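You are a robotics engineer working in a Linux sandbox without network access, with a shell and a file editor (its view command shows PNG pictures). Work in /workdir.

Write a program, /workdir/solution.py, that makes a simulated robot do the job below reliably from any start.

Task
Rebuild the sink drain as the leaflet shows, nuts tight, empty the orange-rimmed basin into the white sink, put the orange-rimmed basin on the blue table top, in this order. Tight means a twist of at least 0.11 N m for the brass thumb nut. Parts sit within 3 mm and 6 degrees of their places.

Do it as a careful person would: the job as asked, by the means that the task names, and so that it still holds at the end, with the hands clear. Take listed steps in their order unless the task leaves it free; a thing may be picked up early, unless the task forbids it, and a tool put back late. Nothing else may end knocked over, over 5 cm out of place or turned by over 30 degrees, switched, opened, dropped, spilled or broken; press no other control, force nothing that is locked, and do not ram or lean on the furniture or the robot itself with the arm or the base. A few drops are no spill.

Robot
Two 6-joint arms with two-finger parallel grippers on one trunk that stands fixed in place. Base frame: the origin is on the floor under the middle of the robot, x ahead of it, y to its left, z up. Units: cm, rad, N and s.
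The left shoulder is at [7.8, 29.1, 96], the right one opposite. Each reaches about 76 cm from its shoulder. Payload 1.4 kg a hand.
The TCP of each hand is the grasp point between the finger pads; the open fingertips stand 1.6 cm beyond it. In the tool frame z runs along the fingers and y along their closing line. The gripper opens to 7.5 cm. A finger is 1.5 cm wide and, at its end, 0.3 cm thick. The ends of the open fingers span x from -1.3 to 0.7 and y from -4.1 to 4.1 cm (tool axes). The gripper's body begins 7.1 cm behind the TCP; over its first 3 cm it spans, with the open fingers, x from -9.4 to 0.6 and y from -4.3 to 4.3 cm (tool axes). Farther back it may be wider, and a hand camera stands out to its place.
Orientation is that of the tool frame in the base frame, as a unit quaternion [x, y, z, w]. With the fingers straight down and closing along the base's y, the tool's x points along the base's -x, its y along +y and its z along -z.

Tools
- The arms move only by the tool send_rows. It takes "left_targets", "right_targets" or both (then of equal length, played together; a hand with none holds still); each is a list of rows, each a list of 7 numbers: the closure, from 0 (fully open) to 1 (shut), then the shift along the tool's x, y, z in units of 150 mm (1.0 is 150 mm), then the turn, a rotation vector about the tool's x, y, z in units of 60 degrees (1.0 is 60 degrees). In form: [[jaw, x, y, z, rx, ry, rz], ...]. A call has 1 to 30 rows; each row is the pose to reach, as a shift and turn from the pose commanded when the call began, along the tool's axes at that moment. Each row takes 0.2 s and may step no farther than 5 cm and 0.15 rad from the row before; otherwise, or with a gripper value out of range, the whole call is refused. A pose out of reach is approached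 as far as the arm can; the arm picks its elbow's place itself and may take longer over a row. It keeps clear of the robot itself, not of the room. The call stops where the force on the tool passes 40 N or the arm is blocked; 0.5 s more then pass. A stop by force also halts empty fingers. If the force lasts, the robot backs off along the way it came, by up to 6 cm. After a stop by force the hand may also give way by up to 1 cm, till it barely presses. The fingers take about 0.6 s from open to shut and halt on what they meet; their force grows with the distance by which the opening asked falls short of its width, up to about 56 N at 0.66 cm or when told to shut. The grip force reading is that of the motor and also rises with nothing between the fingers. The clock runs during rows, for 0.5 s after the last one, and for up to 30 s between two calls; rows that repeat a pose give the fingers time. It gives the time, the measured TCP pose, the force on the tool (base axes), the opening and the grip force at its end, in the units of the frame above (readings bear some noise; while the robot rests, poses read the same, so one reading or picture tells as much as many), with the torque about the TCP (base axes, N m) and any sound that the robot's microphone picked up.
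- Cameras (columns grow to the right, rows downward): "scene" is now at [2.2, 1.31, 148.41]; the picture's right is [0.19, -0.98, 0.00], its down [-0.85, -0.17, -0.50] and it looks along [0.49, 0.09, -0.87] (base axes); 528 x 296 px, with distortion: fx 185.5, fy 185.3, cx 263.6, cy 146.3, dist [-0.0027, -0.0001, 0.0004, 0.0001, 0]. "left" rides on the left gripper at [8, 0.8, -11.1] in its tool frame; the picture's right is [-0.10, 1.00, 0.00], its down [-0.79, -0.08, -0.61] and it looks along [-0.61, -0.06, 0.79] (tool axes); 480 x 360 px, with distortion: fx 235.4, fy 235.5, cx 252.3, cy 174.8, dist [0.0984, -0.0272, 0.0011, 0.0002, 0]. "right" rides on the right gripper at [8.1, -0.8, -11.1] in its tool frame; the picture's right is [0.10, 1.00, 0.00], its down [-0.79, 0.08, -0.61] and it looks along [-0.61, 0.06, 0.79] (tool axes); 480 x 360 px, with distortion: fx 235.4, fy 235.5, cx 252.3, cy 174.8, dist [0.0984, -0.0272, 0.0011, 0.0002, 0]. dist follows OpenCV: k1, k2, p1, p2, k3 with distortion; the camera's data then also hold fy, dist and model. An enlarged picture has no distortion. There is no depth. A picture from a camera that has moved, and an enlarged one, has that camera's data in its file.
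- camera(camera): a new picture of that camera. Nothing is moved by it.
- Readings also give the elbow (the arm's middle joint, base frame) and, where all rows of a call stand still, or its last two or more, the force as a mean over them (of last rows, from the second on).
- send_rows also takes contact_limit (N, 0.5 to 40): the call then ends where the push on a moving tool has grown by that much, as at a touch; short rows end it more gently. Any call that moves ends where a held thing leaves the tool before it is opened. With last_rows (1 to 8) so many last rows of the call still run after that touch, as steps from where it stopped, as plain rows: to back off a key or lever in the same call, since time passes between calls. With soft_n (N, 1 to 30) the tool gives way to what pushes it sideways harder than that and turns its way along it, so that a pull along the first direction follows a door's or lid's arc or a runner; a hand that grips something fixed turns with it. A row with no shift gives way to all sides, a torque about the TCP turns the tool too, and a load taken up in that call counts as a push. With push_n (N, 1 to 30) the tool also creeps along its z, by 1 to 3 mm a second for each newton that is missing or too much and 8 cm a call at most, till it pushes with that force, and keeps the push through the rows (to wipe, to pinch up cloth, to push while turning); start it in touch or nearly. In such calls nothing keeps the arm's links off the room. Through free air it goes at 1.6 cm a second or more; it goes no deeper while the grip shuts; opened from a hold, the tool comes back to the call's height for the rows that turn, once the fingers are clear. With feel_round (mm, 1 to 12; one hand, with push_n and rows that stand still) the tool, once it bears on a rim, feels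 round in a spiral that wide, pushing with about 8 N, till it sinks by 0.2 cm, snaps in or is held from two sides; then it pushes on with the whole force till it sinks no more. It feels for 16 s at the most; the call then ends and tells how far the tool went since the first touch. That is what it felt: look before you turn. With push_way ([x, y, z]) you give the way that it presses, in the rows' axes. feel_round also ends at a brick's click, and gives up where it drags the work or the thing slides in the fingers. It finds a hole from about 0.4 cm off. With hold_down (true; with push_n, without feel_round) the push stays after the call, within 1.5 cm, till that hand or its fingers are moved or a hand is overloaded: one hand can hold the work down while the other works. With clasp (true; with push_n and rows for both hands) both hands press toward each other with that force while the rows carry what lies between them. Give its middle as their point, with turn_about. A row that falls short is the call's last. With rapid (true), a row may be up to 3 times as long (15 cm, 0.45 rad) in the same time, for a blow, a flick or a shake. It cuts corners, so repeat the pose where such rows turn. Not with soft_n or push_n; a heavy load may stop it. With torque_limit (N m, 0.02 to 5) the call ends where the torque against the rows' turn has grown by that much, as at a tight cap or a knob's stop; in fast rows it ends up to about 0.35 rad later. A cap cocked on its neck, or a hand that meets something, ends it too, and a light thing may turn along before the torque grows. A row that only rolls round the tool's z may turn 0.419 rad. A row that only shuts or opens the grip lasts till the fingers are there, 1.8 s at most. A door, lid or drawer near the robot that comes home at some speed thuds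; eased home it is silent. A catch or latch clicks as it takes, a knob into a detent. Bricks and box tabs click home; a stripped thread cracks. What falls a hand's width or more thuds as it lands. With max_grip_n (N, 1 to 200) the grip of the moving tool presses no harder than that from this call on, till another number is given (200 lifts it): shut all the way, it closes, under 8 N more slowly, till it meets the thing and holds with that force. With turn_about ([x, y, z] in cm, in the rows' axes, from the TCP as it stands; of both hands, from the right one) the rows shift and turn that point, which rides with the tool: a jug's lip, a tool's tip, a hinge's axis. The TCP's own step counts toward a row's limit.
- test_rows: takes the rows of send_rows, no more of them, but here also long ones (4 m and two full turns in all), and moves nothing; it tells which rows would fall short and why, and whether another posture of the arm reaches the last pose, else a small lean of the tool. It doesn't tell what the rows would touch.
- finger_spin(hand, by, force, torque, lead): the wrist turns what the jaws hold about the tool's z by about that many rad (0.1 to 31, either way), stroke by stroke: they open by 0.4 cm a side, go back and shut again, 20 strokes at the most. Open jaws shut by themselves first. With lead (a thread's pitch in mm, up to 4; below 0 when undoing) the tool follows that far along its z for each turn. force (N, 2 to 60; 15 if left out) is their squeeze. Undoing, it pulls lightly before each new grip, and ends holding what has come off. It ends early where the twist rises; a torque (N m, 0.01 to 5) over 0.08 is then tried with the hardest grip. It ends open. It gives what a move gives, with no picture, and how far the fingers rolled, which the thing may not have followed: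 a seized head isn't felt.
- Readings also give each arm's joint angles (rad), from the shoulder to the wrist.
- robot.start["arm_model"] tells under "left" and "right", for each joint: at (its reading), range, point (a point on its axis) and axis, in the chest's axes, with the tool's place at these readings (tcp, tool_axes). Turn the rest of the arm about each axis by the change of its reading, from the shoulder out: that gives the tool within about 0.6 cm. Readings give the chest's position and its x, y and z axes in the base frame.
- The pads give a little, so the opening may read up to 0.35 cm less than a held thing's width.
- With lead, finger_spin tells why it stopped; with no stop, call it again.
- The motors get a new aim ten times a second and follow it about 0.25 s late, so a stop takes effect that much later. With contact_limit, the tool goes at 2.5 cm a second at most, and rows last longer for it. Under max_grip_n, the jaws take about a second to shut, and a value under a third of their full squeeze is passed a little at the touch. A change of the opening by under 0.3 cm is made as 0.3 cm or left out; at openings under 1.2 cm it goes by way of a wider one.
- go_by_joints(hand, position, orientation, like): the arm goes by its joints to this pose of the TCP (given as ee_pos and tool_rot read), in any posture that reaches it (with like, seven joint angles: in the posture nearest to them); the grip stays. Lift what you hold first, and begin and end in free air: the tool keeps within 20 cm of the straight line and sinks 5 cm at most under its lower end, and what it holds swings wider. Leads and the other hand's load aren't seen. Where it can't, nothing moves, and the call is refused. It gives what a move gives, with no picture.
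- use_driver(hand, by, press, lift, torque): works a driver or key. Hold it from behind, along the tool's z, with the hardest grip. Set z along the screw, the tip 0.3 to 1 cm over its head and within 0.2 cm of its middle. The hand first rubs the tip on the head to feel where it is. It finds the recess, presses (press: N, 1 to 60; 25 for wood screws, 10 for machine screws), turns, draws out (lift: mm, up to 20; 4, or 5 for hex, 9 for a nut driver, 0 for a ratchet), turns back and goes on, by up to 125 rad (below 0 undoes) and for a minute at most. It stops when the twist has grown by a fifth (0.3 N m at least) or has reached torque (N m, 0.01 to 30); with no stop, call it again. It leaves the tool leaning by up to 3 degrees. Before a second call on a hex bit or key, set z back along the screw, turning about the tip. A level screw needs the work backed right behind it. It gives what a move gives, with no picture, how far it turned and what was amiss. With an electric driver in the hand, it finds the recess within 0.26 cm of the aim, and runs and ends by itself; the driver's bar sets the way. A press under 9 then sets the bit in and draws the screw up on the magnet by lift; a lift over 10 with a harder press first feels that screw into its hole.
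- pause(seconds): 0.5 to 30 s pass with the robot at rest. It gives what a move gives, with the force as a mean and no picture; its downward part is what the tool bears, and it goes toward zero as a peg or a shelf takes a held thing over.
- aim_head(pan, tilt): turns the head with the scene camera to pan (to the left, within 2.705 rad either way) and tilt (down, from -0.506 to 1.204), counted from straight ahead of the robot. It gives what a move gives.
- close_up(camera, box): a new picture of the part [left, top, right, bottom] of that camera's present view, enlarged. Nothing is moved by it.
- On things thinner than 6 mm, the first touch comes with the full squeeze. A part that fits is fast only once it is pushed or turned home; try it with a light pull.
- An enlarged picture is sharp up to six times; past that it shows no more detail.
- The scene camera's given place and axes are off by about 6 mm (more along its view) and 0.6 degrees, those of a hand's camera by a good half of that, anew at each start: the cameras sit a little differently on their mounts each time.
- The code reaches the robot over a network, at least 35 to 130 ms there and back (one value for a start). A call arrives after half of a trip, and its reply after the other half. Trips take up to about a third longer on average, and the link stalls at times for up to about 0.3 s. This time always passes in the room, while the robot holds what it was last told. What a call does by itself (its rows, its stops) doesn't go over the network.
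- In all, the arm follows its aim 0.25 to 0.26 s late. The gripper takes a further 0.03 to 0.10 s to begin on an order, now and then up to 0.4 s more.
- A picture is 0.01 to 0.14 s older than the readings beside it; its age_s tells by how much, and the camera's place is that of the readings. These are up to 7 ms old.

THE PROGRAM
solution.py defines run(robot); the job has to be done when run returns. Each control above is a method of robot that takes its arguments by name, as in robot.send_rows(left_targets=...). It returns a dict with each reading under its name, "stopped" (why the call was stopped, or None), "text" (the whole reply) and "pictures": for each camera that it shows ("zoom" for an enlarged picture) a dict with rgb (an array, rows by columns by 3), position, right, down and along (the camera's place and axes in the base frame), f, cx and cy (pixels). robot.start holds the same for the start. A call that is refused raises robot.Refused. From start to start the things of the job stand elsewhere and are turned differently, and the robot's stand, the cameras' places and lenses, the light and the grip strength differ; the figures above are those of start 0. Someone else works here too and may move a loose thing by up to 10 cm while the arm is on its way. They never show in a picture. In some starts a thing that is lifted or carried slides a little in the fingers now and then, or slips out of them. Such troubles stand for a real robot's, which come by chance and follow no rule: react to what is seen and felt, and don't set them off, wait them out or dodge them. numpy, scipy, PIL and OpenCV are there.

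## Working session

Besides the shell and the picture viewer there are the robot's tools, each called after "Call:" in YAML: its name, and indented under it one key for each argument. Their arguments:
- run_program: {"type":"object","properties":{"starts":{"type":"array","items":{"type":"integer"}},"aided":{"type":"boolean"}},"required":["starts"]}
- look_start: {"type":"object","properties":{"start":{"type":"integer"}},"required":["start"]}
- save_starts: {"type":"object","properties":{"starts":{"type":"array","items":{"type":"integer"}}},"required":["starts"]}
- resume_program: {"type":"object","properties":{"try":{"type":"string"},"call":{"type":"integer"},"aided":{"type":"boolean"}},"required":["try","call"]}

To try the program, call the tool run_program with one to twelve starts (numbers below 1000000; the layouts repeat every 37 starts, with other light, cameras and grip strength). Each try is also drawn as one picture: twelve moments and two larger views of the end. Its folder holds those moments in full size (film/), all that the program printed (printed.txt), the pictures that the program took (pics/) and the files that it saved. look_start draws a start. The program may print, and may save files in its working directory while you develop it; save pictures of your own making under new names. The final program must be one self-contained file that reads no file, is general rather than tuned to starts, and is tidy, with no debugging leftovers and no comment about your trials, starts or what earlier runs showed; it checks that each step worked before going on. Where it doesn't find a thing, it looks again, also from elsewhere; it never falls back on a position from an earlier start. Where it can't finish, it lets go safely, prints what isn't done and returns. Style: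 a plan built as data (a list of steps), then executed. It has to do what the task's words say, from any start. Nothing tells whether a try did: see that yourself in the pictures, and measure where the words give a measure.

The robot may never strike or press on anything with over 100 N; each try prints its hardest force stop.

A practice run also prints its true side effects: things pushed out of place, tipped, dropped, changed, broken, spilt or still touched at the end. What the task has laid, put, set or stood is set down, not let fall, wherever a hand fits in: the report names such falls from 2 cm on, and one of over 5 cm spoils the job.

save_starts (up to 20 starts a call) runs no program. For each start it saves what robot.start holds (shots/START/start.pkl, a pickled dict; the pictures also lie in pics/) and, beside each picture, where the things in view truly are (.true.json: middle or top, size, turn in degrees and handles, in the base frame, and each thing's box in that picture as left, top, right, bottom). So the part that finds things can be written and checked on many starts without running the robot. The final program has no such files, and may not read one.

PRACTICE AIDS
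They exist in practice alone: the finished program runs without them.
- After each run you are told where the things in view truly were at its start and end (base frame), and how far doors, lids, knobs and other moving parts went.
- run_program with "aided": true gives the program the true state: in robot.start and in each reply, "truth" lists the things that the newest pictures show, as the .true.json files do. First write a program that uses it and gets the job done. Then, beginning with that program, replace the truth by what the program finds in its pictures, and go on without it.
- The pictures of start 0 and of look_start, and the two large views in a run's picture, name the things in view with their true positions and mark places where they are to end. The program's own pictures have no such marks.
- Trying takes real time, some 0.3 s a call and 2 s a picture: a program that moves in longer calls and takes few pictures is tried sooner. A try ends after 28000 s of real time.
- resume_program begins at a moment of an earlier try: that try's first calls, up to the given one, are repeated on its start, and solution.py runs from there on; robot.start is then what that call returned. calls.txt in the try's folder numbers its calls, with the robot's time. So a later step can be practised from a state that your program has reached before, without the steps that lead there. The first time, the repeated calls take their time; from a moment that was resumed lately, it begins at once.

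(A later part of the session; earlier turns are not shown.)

```bash
cd /workdir/dev && sed -n 140,400p src/b_vision.py
```

```text
def outline(kind, pose, eye):
    """Points of the thing's edges, tangents and directions into its surface, in its own frame."""
    eye = pose.inverse()(eye)
    if kind == "ball":
        sight = eye - BALL_RADIUS * UP
        ring = circle(1.0) @ swing(UP, unit(sight)).T
        sine = BALL_RADIUS / norm(sight)
        points = BALL_RADIUS * (UP + ring * np.sqrt(1 - sine ** 2) + unit(sight) * sine)
        return points, np.cross(unit(sight), ring), -ring
    points, tangents, inward = [], [], []
    for rim in RIMS[kind]:
        out = circle(1.0, n=int(np.clip(24 + 16 * rim.radius, 24, 120)))
        facing = out @ eye - rim.radius
        out = out[{"all": np.ones(len(out), bool), "near": facing > 0.5, "far": facing < -0.5}[rim.arc]]
        points.append(out * rim.radius + rim.z * UP)
        tangents.append(np.cross(UP, out))
        inward.append(-rim.solid * out)
    return np.vstack(points), np.vstack(tangents), np.vstack(inward)


def edge_strengths(view, kind, pixels, normals, reach):
    """Along each outward normal: how much each place looks like the thing's edge, and the gradient."""
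    steps = np.arange(-reach - 2.5, reach + 2.6, 0.5)
    places = pixels[:, None] + normals[:, None] * steps[None, :, None]
    colours = view.colours(places)
    inner, outer = colours[:, :-10], colours[:, 10:]
    gradient = np.linalg.norm(colours[:, 6:-4] - colours[:, 4:-6], axis=-1)
    contrast = gradient / (np.linalg.norm(inner + outer, axis=-1) / 2 + 0.15)
    strength = np.tanh(contrast / 0.04) * looks_like(kind, inner) * view.within(places[:, 5:-5])
    ratio = outer.sum(-1) / inner.sum(-1)
    if kind in ("drain", "flange"):
        strength *= np.maximum(ramp(ratio, 1.0, 1.06), 0.5 * (kind == "flange")) * looks_like(kind, outer)
    elif kind == "ring":
        strength *= ramp(ratio, 1.15, 1.5)
    elif kind == "ball":
        strength *= 1 - 0.9 * looks_like(kind, outer)
    peak = np.zeros(gradient.shape, bool)
    peak[:, 1:-1] = (gradient[:, 1:-1] >= gradient[:, :-2]) & (gradient[:, 1:-1] > gradient[:, 2:])
    before, after = np.roll(gradient, 1, 1), np.roll(gradient, -1, 1)
    fine = 0.25 * np.clip((before - after) / np.minimum(before - 2 * gradient + after, -1e-9), -1, 1)
    return strength * peak, steps[5:-5] + fine


def fit(view, kind, guess, spread, tilt=0.02, mask=None, pivot=None):
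    """Find the pose of a round thing near a guess; spread and tilt, about its foot or a pivot, say how far off that may be."""
    sigma = np.r_[np.broadcast_to(spread, 3), np.broadcast_to(tilt, 2)]
    dice = np.random.default_rng(0)
    state = np.zeros(5)

    def posed(x):
        return guess.turned(turn(guess.R @ [x[3], x[4], 0]), pivot).shifted(x[:3])

    pivot = guess.p if pivot is None else pivot
    first = float(np.clip(2.5 * max(sigma[:3].max(), sigma[3:].max() * norm(guess.p - pivot)) * view.scale(guess.p), 4, 40))
    result = Fit(guess, 0.0, 0.0, np.zeros((5, 5)), np.inf)
    for stage, reach in enumerate((first, max(4.0, first / 3), 3.0, 2.0)):
        pose = posed(state)
        points, tangents, inward = outline(kind, pose, view.camera.p)
        seen = view.sees(pose(points))
        if mask is not None:
            seen &= mask(pose(points))
        if seen.sum() < 8:
            return result
        points, tangents, inward = points[seen], tangents[seen], inward[seen]
        pixels = view.pixels(pose(points))
        normals = unit(view.pixels(pose(points + 0.01 * tangents)) - pixels)[:, ::-1] * [1, -1]
        normals *= -np.sign(((view.pixels(pose(points + 0.01 * inward)) - pixels) * normals).sum(1))[:, None]
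        slope = np.stack([((view.pixels(posed(state + 1e-3 * e)(points)) - pixels) * normals).sum(1)
                          for e in np.eye(5)], 1) * 1e3 * sigma
        strength, offset = edge_strengths(view, kind, pixels, normals, np.ceil(reach))
        rows, columns = np.nonzero(strength > 0.15)
        if len(rows) < 6:
            return result
        prior, step = state / sigma, np.zeros(5)
        if stage < 2:
            odds = strength[rows, columns] ** 2
            picks = dice.choice(len(rows), (600, 4), p=odds / odds.sum())
            a, b = slope[rows[picks]], offset[rows[picks], columns[picks]]
            steps = np.linalg.solve(a.transpose(0, 2, 1) @ a + 0.3 * np.eye(5),
                                    a.transpose(0, 2, 1) @ b[..., None] - 0.3 * prior[:, None])[..., 0]
            steps[0] = 0
            near = np.max([np.roll(strength, k, 1) * np.exp(-(k / 4.0) ** 2) for k in range(-6, 7)], 0)
            index = np.round(2 * (steps @ slope.T + np.ceil(reach))).astype(int)
            inside = (index >= 0) & (index < near.shape[1])
            score = (near[np.arange(len(near)), np.clip(index, 0, near.shape[1] - 1)] * inside).sum(1)
            step = steps[np.argmax(score - 0.7 * ((steps + prior) ** 2).sum(1))]
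        for width in (2.0, 1.5, 1.0, 1.0, 0.8):
            pull = strength * np.exp(-0.5 * ((offset - (slope @ step)[:, None]) / width) ** 2)
            best = pull.argmax(1)
            weight, wanted = pull[np.arange(len(pull)), best], offset[np.arange(len(pull)), best]
            information = slope.T @ (slope * weight[:, None])
            step = np.linalg.solve(information + np.eye(5), slope.T @ (weight * wanted) - prior)
        state = state + step * sigma
    miss = np.abs(wanted - slope @ step)
    found = (weight > 0.15) & (miss < 1.2)
    return Fit(posed(state), float(found.mean()), float(seen.mean()), information / np.outer(sigma, sigma),
               float(np.median(miss[found])) if found.any() else np.inf)


# ------------------------------------------------------------------ finding things in a picture

# the height at which a thing shows its colour, between which radii, and from where on it must not
PATCHES = {"cup": (2.6, 0, 1.7, 3.7), "ball": (1.1, 0, 0.8, 1.7), "ring": (0.5, 2.4, 2.9, 3.5),
           "funnel": (3.0, 0, 2.5, 3.9), "sieve": (1.4, 1.9, 2.7, 3.5), "grate": (0.3, 3.5, 4.5, 5.2),
           "nut": (0.9, 0, 0.7, 1.5), "basin": (11.3, 13.3, 14.1, 16.5)}


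def grid(low, high, z, step):
    x, y = np.meshgrid(np.arange(low[0], high[0], step), np.arange(low[1], high[1], step), indexing="ij")
    return np.stack([x, y, np.full(x.shape, z)], -1)


def patch_scores(view, kind, places):
    """For each place of a grid, up to 1, how well the picture shows such a thing standing there."""
    z, inner, outer, beyond = PATCHES[kind]
    step = places[1, 0, 0] - places[0, 0, 0]
    seen = view.sees(places.reshape(-1, 3) + z * UP).reshape(places.shape[:2]).astype(np.float32)
    colours = view.colours(view.pixels(places + z * UP))
    like = looks_like(kind, colours)
    if kind == "ring":
        red, _, bright = hue(colours)
        around = cv2.GaussianBlur(np.log(bright) * seen, (0, 0), 1.5 / step) / (cv2.GaussianBlur(seen, (0, 0), 1.5 / step) + 1e-6)
        like = ramp(around - np.log(bright), 0.1, 0.4) * ramp(np.abs(red), 0.45, 0.3)
    steps = np.arange(-int((beyond + 0.7) / step), int((beyond + 0.7) / step) + 1) * step
    radius = np.hypot(*np.meshgrid(steps, steps))

    def mean(low, high, least):
        kernel = ((radius >= low) & (radius <= high)).astype(np.float32)
        total, count = (cv2.filter2D(values.astype(np.float32), -1, kernel, borderType=cv2.BORDER_CONSTANT)
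                        for values in (like * seen, seen))
        return total / np.maximum(count, least * kernel.sum())

    scores = mean(inner, outer, 0.6) - 2 * mean(beyond, beyond + 0.7, 0.3)
    return scores - 2 * mean(0, 1.7, 0.3) if kind == "ring" else scores


def best_patch(places, scores):
    """The middle of the best-scoring patch, and its score."""
    best = np.unravel_index(scores.argmax(), scores.shape)
    weights = np.clip(scores - scores[best] + 0.1, 0, None) * (level_distance(places, places[best]) < 1.5)
    return np.tensordot(weights, places, 2) / weights.sum(), float(scores[best])


def find_leaflet(view, drain):
    """The line x = a y + b on which the white leaflet stands behind the parts, or None."""
    places = grid(drain[:2] + (8, 20), drain[:2] + (34, 44), TABLE_Z, 0.25)[:, ::4]
    pixels = view.pixels(places)
    red, blue, bright = hue(view.colours(pixels))
    white = (np.abs(blue - red) < 0.15) & (blue > -0.1) & (bright > 0.5) & view.within(pixels)
    begins = white[:-4] & white[2:-2] & white[4:]
    feet = np.array([places[column.argmax(), k] for k, column in enumerate(begins.T) if column.any()])
    if len(feet) < 8:
        return None
    lines = [np.polyfit([a[1], b[1]], [a[0], b[0]], 1) for k, a in enumerate(feet) for b in feet[k + 5:]]
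    on_line = max((np.abs(np.polyval(line, feet[:, 1]) - feet[:, 0]) < 0.5 for line in lines if abs(line[0]) < 0.5),
                  key=np.sum, default=np.zeros(1))
    return np.polyfit(feet[on_line, 1], feet[on_line, 0], 1) if on_line.sum() >= 8 else None


def finger_corner(view, which, gap):
    """The pixel of the outer corner of a dark finger's end against a brighter ground, or None."""
    ends = view.tool([[0.7, which * (gap / 2 + y), z] for y, z in ((0.3, 1.6), (0.5, 0.1), (0.0, 1.6))])
    corner, back, inner = view.pixels(ends)
    steps = np.arange(-1.2, 1.2, 0.008) * view.scale(ends[0])
    places = corner + np.stack(np.meshgrid(steps, steps), -1)
    score = 1.0
    for along, other, shares in ((back - corner, inner - corner, np.linspace(0.1, 0.8, 8)),
                                 (inner - corner, back - corner, np.linspace(0.3, 0.7, 3))):
        out = unit(along)[::-1] * [1.2, -1.2]
        out *= -np.sign(out @ other)
        sides = [[hue(view.colours(places + share * along + way * out))[2] for share in shares] for way in (1, -1)]
        score = score * np.clip(np.log(np.divide(*sides)), 0, None).mean(0) * ramp(np.mean(sides[1], 0), 0.9, 0.7)
    if score.max() < 0.02:
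        return None
    best = places[np.unravel_index(score.argmax(), score.shape)]
    weights = np.clip(score - 0.8 * score.max(), 0, None) * (np.linalg.norm(places - best, axis=-1) < 4)
    return np.tensordot(weights, places, 2) / weights.sum()


def find_flange(view, around, reach):
    """The middle of a dark disc on the sink's white floor, and that white; None if there is none."""
    step = 0.4
    x, y = np.meshgrid(*[np.arange(-reach - 9, reach + 9, step)] * 2, indexing="ij")
    places = np.stack([x + around[0], y + around[1], np.full(x.shape, FLOOR_Z)], -1)
    seen = view.sees(places.reshape(-1, 3)).reshape(x.shape).astype(np.float32)
    colours = view.colours(view.pixels(places))
    red, blue, bright = hue(colours)
    level = (np.log(bright) - 2 * np.maximum(0, blue - red - 0.25)).astype(np.float32)
    u, v = np.meshgrid(*[np.arange(-21, 22) * step] * 2, indexing="ij")
    radius, angle = np.hypot(u, v), np.arctan2(v, u)

    def mean(where):
        kernel = (where / where.sum()).astype(np.float32)
        share = cv2.filter2D(seen, -1, kernel, borderType=cv2.BORDER_CONSTANT)
        return cv2.filter2D(level * seen, -1, kernel, borderType=cv2.BORDER_CONSTANT) / (share + 1e-6), share

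    contrasts = []
    for k in range(8):
        sector = np.abs(wrap(angle - k * np.pi / 4)) < np.pi / 8
        (inner, inner_seen), (outer, outer_seen) = (mean(sector & (radius > low) & (radius < high))
                                                    for low, high in ((3.8, 5.4), (6.0, 7.6)))
        contrasts.append(np.where(np.minimum(inner_seen, outer_seen) > 0.4, np.minimum(outer - inner, 0.5), 0))
    score = np.sort(contrasts, 0)[1:].mean(0) * (np.maximum(np.abs(x), np.abs(y)) <= reach)
    best = np.unravel_index(score.argmax(), score.shape)
    if score[best] < 0.2:
        return None
    distance = np.linalg.norm(places - places[best], axis=-1)
    floor = view.pixels(places[(distance > 6.5) & (distance < 9) & (seen > 0)]).round().astype(int)
    whites = view.raw[floor[:, 1], floor[:, 0]] + 3
    return places[best], whites[whites.sum(1) >= np.median(whites.sum(1))].mean(0)


def find_studs(view, drain):
    """The direction in which the drain's two studs stand, or None."""
    angles = np.pi / 2 + np.arange(-0.35, 0.35, 0.005)
    scores = np.zeros(len(angles))
    for way in (0, np.pi):
        feet = drain(STUDS[0, 1] * np.c_[np.cos(angles + way), np.sin(angles + way), 0 * angles])
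        across = unit(np.cross(UP, feet - view.camera.p))[:, None]
        middles = feet[:, None] + np.linspace(0.0, 0.8, 9)[:, None] * UP
        seen = view.sees(middles.reshape(-1, 3)).reshape(middles.shape[:2])
        for side in (-1, 1):
            inner, outer = (np.log(hue(view.colours(view.pixels(middles + side * r * across)))[2]) for r in (0.21, 0.29))
            scores += (np.tanh(np.abs(inner - outer) / 0.15) * seen).mean(1)
    return peak(angles, scores) if scores.max() > 1.5 * np.median(scores) else None


def peak(places, scores):
    """Where the scores are highest, finer than their steps."""
    best = scores.argmax()
    weights = np.clip(scores - (0.8 * scores[best] + 0.2 * np.median(scores)), 0, None)
    weights[np.abs(np.arange(len(scores)) - best) > 12] = 0
    return float(weights @ places / max(weights.sum(), 1e-9))


def find_holes(view, grate):
    """The direction in which the grate's two holes lie, or None."""
    angles = np.arange(-1.7, 1.7, 0.01)
    scores, count = np.zeros(len(angles)), np.zeros(len(angles))
    for way in (0, np.pi):
        middles = STUDS[0, 1] * np.c_[np.cos(angles + way), np.sin(angles + way), 0 * angles] + 0.3 * UP
        rims = [grate.with_yaw(0.0)(middles[:, None] + circle(radius, n=16)) for radius in (0.29, 0.47)]
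        seen = view.sees(rims[1].reshape(-1, 3)).reshape(len(angles), -1).mean(1) > 0.7
        colours = np.log([view.colours(view.pixels(rim)) for rim in rims])
        inner, outer = np.tanh(np.linalg.norm(colours - np.median(colours[1], 1)[:, None], axis=-1) / 0.2).mean(2)
        scores += seen * (inner - outer)
        count += seen
    scores /= np.maximum(count, 1) ** 0.5
    return peak(angles, scores) if scores.max() > 0.35 else None


def find_tabs(view, basin):
    """The direction in which the basin's two orange tabs lie."""
    angles = np.arange(0, np.pi, 0.03)
    turns = angles[:, None] + np.r_[np.linspace(-0.22, 0.22, 9), np.pi + np.linspace(-0.22, 0.22, 9)]
    points = basin + np.stack([15.4 * np.cos(turns), 15.4 * np.sin(turns), np.full(turns.shape, 11.1)], -1)
    seen = view.sees(points.reshape(-1, 3)).reshape(turns.shape)
    scores = (looks_like("basin", view.colours(view.pixels(points))) * seen).sum(1) / np.maximum(seen.sum(1), 9)
    weights = np.clip(scores - 0.8 * scores.max(), 0, None)
    return float(np.angle(weights @ np.exp(2j * angles)) / 2)
```

```bash
cd /workdir/dev; cat build.sh; wc -l src/*.py; cat src/a_base.py
```

```text
#!/bin/bash
# build.sh [extra files]: src/*.py + extras -> solution.py ; src only -> dev/prog.py (importable)
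cd /workdir/dev; cat src/*.py > prog.py; cat prog.py "$@" > /workdir/solution.py; python3 -m py_compile /workdir/solution.py
   354 src/a_base.py
   399 src/b_vision.py
   241 src/c_hand.py
   266 src/d_site.py
   568 src/e_parts.py
   269 src/f_basin.py
    50 src/g_plan.py
  2147 total
"""Rebuild a sink drain from its loose parts, then empty a basin into the sink.

Lengths are in cm and angles in rad, in the robot's base frame.  The arms do not stand where they
are read to, so each is first calibrated on the drain with its own camera, and every grip and fit
is aimed by matching the known circles of the parts to the edges in that camera's pictures.
"""
from dataclasses import dataclass
from functools import lru_cache

import cv2
import numpy as np
from scipy.optimize import least_squares
from scipy.spatial import ConvexHull
from scipy.spatial.transform import Rotation

# ------------------------------------------------------------------ the workplace

TABLE_Z = 74.0
RIM_Z = 74.4
FLOOR_Z = 67.0                          # of the sink, level with the drain's flange
SINK_INNER = np.array([19.3, 15.2])     # half sizes about the drain
SINK_OUTER = np.array([21.3, 17.2])
TABLE_FRONT, TABLE_BACK, TABLE_SIDE = 24.0, 45.0, 64.0      # the top's edges, from the drain
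TAP = np.array([15.0, -6.0, 27.0])      # the spout's end, from the drain
FLANGE_RADIUS = 5.6
BORE = [(4.82, 0.0), (3.05, -0.6), (2.6, -2.85)]        # radius and height of the drain's steps
CUP_MOUTH = (1.76, -3.7)                # the same of the seated trap cup's rim
MIDDLE = np.zeros(3)                    # places in the drain, from its middle
STUDS = np.array([[0.0, 3.9, 0.0], [0.0, -3.9, 0.0]])
STUD_TOP = 1.05
BALL_RADIUS = 1.08
BASIN_RADIUS, BASIN_HEIGHT = 16.0, 11.6
UP = np.array([0.0, 0.0, 1.0])


@dataclass(frozen=True)
class Part:
    """A part's size, how it is gripped and where it belongs.  Heights are those of its foot."""
    radius: float
    height: float
    entry: float        # over the sink's floor, where it begins to go in
    seat: float         # over the sink's floor, in the finished drain
    drop: float         # how far above its seat it may be let go, where the fingers get no deeper
    ends: float         # how far above its foot the fingers end
    touch: float        # how far above their ends they touch it
    free_gap: float
    grip_gap: float     # wider than the free gap for a part that is gripped from inside
    back: float = 0.0   # how far it is gripped from the fingers' middle toward their lower corner
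    press: float = 0.0  # how much lower the fingers are sent, so that they bear on the ground

    @property
    def hollow(self):
        return self.grip_gap > self.free_gap


PARTS = {
    "cup": Part(2.25, 4.0, -0.3, -7.7, 1.5, 3.0, 1.0, 0.6, 2.45),
    "ball": Part(1.1, 2.2, -0.3, -7.3, 4.3, 0.85, 0.25, 3.6, 1.6),
    "ring": Part(2.9, 0.8, -0.3, -2.85, 0.8, 0.36, 0.44, 1.6, 4.3, press=0.35),
    "funnel": Part(2.9, 3.4, -0.3, -4.75, 2.4, 3.0, 0.2, 6.6, 5.3, back=0.25),
    "sieve": Part(2.9, 1.5, -0.3, -2.35, 0.4, 0.75, 0.75, 0.6, 2.8),
    "grate": Part(4.7, 2.2, STUD_TOP, -0.5, 0.2, 1.0, 0.5, 3.0, 0.6),
    "nut": Part(0.9, 1.4, STUD_TOP, 0.3, 0.2, 0.6, 0.35, 3.2, 1.15),
}


class Trouble(Exception):
    """A step did not work out."""


# ------------------------------------------------------------------ geometry

def rot_x(a):
    c, s = np.cos(a), np.sin(a)
    return np.array([[1, 0, 0], [0, c, -s], [0, s, c]])


def rot_y(a):
    c, s = np.cos(a), np.sin(a)
    return np.array([[c, 0, s], [0, 1, 0], [-s, 0, c]])


def rot_z(a):
    c, s = np.cos(a), np.sin(a)
    return np.array([[c, -s, 0], [s, c, 0], [0, 0, 1]])


def turn(vector):
    return cv2.Rodrigues(np.asarray(vector, float))[0]


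def turn_of(matrix):
    return Rotation.from_matrix(matrix).as_rotvec()


def norm(v):
    return float(np.linalg.norm(v))


def unit(v):
    return np.asarray(v, float) / np.linalg.norm(v, axis=-1, keepdims=True)


def wrap(angle, period=2 * np.pi):
    return (angle + period / 2) % period - period / 2


def ramp(x, zero, one):
    return np.clip((x - zero) / (one - zero), 0, 1)


def swing(a, b):
    """The smallest rotation that takes direction a to direction b."""
    axis = np.cross(a, b)
    return turn(axis / max(norm(axis), 1e-12) * np.arctan2(norm(axis), a @ b))


def circle(radius, z=0.0, n=48):
    a = np.arange(n) * 2 * np.pi / n
    return np.c_[radius * np.cos(a), radius * np.sin(a), np.full(n, z)]


def drum(place, radius, height):
    """Points round the foot and the top of an upright cylinder."""
    return place + np.vstack([circle(radius, 0, 12), circle(radius, height, 12)])


def level_distance(points, place):
    return np.linalg.norm((np.asarray(points) - place)[..., :2], axis=-1)


class Pose:
    """A place p and axes R."""

    def __init__(self, p=(0, 0, 0), R=None):
        self.p = np.array(p, float)
        self.R = np.eye(3) if R is None else np.array(R, float)

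    def __matmul__(self, other):
        return Pose(self.p + self.R @ other.p, self.R @ other.R)

    def __call__(self, points):
        return np.asarray(points, float) @ self.R.T + self.p

    def inverse(self):
        return Pose(-self.R.T @ self.p, self.R.T)

    def shifted(self, by):
        return Pose(self.p + by, self.R)

    def turned(self, R, about):
        return Pose(about + R @ (self.p - about), R @ self.R)

    def steps_to(self, other, length, angle):
        """Even steps to another pose, none longer or turning more than given."""
        shift, rotation = other.p - self.p, turn_of(other.R @ self.R.T)
        count = int(max(norm(shift) / length, norm(rotation) / angle)) + 1
        return [Pose(self.p + shift * k / count, turn(rotation * k / count) @ self.R) for k in range(1, count)] + [other]

    @property
    def axis(self):
        return self.R[:, 2]

    @property
    def tilt(self):
        return float(np.arccos(np.clip(self.R[2, 2], -1, 1)))

    @property
    def yaw(self):
        return float(np.arctan2(self.R[1, 0], self.R[0, 0]))

    def with_yaw(self, yaw):
        return Pose(self.p, swing(UP, self.axis) @ rot_z(yaw))


# ------------------------------------------------------------------ kinematics

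SIDE = {"left": 1, "right": -1}
JOINT_LOW = np.array([-2.583, -1.536, 0.035, -1.536, 0.035, -2.059])
JOINT_HIGH = np.array([3.019, 2.059, 3.054, 1.536, 3.107, 2.059])
JOINT_GIVE = np.array([1 / 80] * 3 + [1 / 10] * 3)      # rad for each N m
SHOULDER_OUT = 2.0
UPPER_ARM = 26.4
FOREARM = np.array([24.5, 0.0, 6.0])
WRIST_LINK = 7.4
WRIST_TO_TCP = np.array([-4.4, 0.0, -16.63])
FINGERS_DOWN = np.diag([-1.0, 1.0, -1.0])
STRAIGHT_ELBOW = np.arctan2(FOREARM[2], FOREARM[0])


def arm_root(side):
    return np.array([6.0, 30.0 * side, 96.0])


def chain(side, q):
    """The joints' places and axes, and the tool's pose, at joint angles q."""
    R = rot_z(-side * q[0])
    points = [arm_root(side)]
    points.append(points[-1] + SHOULDER_OUT * R[:, 0])
    points.append(points[-1] + R @ rot_y(q[1]) @ (UPPER_ARM * UP))
    points.append(points[-1] + R @ rot_y(q[1] + q[2] - np.pi / 2) @ FOREARM)
    axes = [-side * UP, R[:, 1], R[:, 1], R[:, 1]]
    R = R @ rot_y(q[1] + q[2] + q[3] - np.pi)
    points += [points[-1] - WRIST_LINK * R[:, 2]] * 2
    axes.append(side * R[:, 0])
    R = R @ rot_x(side * (q[4] - np.pi / 2))
    axes.append(side * R[:, 2])
    R = R @ rot_z(side * q[5])
    return np.array(points), np.array(axes), Pose(points[-1] + R @ WRIST_TO_TCP, R @ FINGERS_DOWN)


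def wrist_points(side, q):
    """The middles of the wrist's motors."""
    points, axes, _ = chain(side, q)
    return np.array([points[3], points[4], points[4] + 5.0 * side * axes[4]])


def forward(side, q):
    return chain(side, q)[2]


def inverse(side, pose):
    """The joint angles that give the tool this pose, or None."""
    R = pose.R @ FINGERS_DOWN
    wrist = pose.p - R @ WRIST_TO_TCP - arm_root(side)
    heading = np.arctan2(wrist[1], wrist[0])
    R = rot_z(-heading) @ R
    pitch, roll, spin = np.arctan2(R[0, 2], R[2, 2]), np.arcsin(np.clip(-R[1, 2], -1, 1)), np.arctan2(R[1, 0], R[1, 1])
    out = np.hypot(wrist[0], wrist[1]) - SHOULDER_OUT + WRIST_LINK * np.sin(pitch)
    up = wrist[2] + WRIST_LINK * np.cos(pitch)
    fore = norm(FOREARM)
    cosine = (out ** 2 + up ** 2 - UPPER_ARM ** 2 - fore ** 2) / (2 * UPPER_ARM * fore)
    if abs(cosine) > 1:
        return None
    bend = np.arccos(cosine)
    shoulder = np.arctan2(out, up) - np.arctan2(fore * np.sin(bend), UPPER_ARM + fore * cosine)
    elbow = bend + STRAIGHT_ELBOW
    return np.array([-side * heading, shoulder, elbow, pitch + np.pi - shoulder - elbow,
                     side * roll + np.pi / 2, side * spin])


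def joint_room(q):
    """How far the joints are from their ends and the elbow from being straight."""
    if q is None:
        return -1.0
    return float(min((q - JOINT_LOW).min(), (JOINT_HIGH - q).min(), 0.5 * (q[2] - STRAIGHT_ELBOW - 0.15)))


def weight_moments(side, q):
    """Roughly what the arm's own weight loads each joint with, in N m."""
    points, axes, tool = chain(side, q)
    places = np.array([points[1], (points[1] + points[2]) / 2, (points[2] + points[3]) / 2, points[3], points[4],
                       (2 * points[4] + tool.p) / 3])
    masses = np.array([0.0, 1.4, 1.0, 0.45, 0.4, 0.8])
    beyond = np.cumsum(masses[::-1])[::-1]
    lever = np.cumsum((masses[:, None] * places)[::-1], 0)[::-1] - beyond[:, None] * points
    return 0.098 * (lever[:, 0] * axes[:, 1] - lever[:, 1] * axes[:, 0])


def hand_axes(heading, lean):
    """Fingers down, closing across the heading, their tips leaning along it."""
    return rot_z(heading) @ rot_y(-lean) @ FINGERS_DOWN


def heading_of(pose):
    return float(np.arctan2(-pose.R[0, 1], pose.R[1, 1]))


# ------------------------------------------------------------------ the gripper's shape

FULL_GAP = 7.5
TIP = np.array([0.0, 0.0, 1.6])         # middle of the fingers' ends, in the tool frame
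FINGER_SECTIONS = [(1.6, -0.65, 0.7, 0.3), (0.1, -2.05, 0.71, 0.5), (-0.9, -2.95, 0.72, 0.72),
                   (-3.4, -5.3, 0.78, 1.6), (-6.7, -9.5, 0.85, 2.4)]        # z, x from, x to, thickness


def finger_corners(gap, which):
    return np.array([[x, which * (gap / 2 + t), z] for z, x0, x1, thick in FINGER_SECTIONS
                     for x in (x0, x1) for t in (0, thick)])


@lru_cache(None)
def hand_solids(gap):
    """The fingers and the gripper's body as convex solids: rows of planes, in the tool frame."""
    body = [[x, y, z] for x in (-9.6, 0.9) for y in (-6.5, 6.5) for z in (-6.7, -16.0)]
    solids = [np.array(body)]
    for which in (-1, 1):
        corners = finger_corners(gap, which)
        solids += [corners[:12], corners[8:]]
    return [ConvexHull(s).equations for s in solids]


def hidden_by(solids, eye, points):
    """Which points are hidden from the eye by one of the convex solids."""
    hidden = np.zeros(len(points), bool)
    for planes in solids:
        start = planes[:, :3] @ eye + planes[:, 3] - 0.04
        slope = (points - eye) @ planes[:, :3].T
        reach = -start / np.where(np.abs(slope) < 1e-9, 1e-9, slope)
        enter = np.where(slope < 0, reach, -np.inf).max(1)
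        leave = np.where(slope >= 0, reach, np.inf).min(1)
        hidden |= (enter < leave) & (enter < 1) & (leave > 0)
    return hidden


def drum_solid(pose, radius, height):
    return ConvexHull(pose(drum(0.0, radius, height))).equations


@lru_cache(None)
def finger_points(gap):
    """Points along the fingers' edges, in the tool frame."""
    points = []
    for which in (-1, 1):
        corners = finger_corners(gap, which).reshape(-1, 4, 3)
        points += [a + share * (b - a) for a, b in zip(corners, corners[1:]) for share in (0, 0.2, 0.4, 0.6, 0.8)]
    return np.vstack(points)


BODY_POINTS = np.array([[x, y, z] for x in (-9.6, -4.4, 0.9) for y in (-6.5, -3, 0, 3, 6.5) for z in (-6.7, -9.5)]
                       + [[8 + x, y, z - 11.1] for x, z in ((1.5, 0), (-1.5, 0), (0, 1.4)) for y in (-2.1, 0, 2.1)])
HAND_POINTS = np.vstack([finger_points(4.0)[::3], BODY_POINTS])
CHEST = np.array([16.2, 43.1, 85.7])    # front, side and top of the beam that carries the arms


def body_clearance(pose):
    """How far the hand keeps from the robot's chest and shoulders."""
    points = pose(HAND_POINTS)
    shoulder = arm_root(np.sign(pose.p[1]))
    return float(min((np.abs(points) - CHEST).max(1).min(),
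                     np.maximum(level_distance(points, shoulder) - 5.5, points[:, 2] - 101.0).min()))


def past_chest(eye, point):
    """How far a point lies beyond what the chest hides from an eye."""
    if eye[0] > CHEST[0] or abs(eye[1] + point[1]) / 2 > CHEST[1] + 3:
        return 9.0
    return float(point[0] - CHEST[0] - (CHEST[0] - eye[0]) * (CHEST[2] - point[2]) / max(eye[2] - CHEST[2], 0.5))


def finger_middle(lean, height):
    """How far the middle of a leaning finger lies ahead of its end, at a height above that end."""
    c, s = np.cos(lean), np.sin(lean)
    back = -(0.7 + s * height) / c
    front = 0.65 * c + (0.93 * c - s) * max(0.0, height - 0.65 * s) / (c + 0.93 * s)
    return (back + front) / 2


def grip_pose(kind, heading, lean):
    """The tool's pose on an upright part, from that part's foot."""
    part = PARTS[kind]
    ends = max(part.ends + 2.4 * max(0.0, part.touch - 0.5) * max(0.0, -lean), 0.12 + 0.7 * abs(np.sin(lean)))
    ahead = -finger_middle(lean, max(0.1, part.touch + part.ends - ends))
    return Pose(ahead * rot_z(heading)[:, 0] + ends * UP, hand_axes(heading, lean)) @ Pose(-TIP - (part.back, 0, 0))
```

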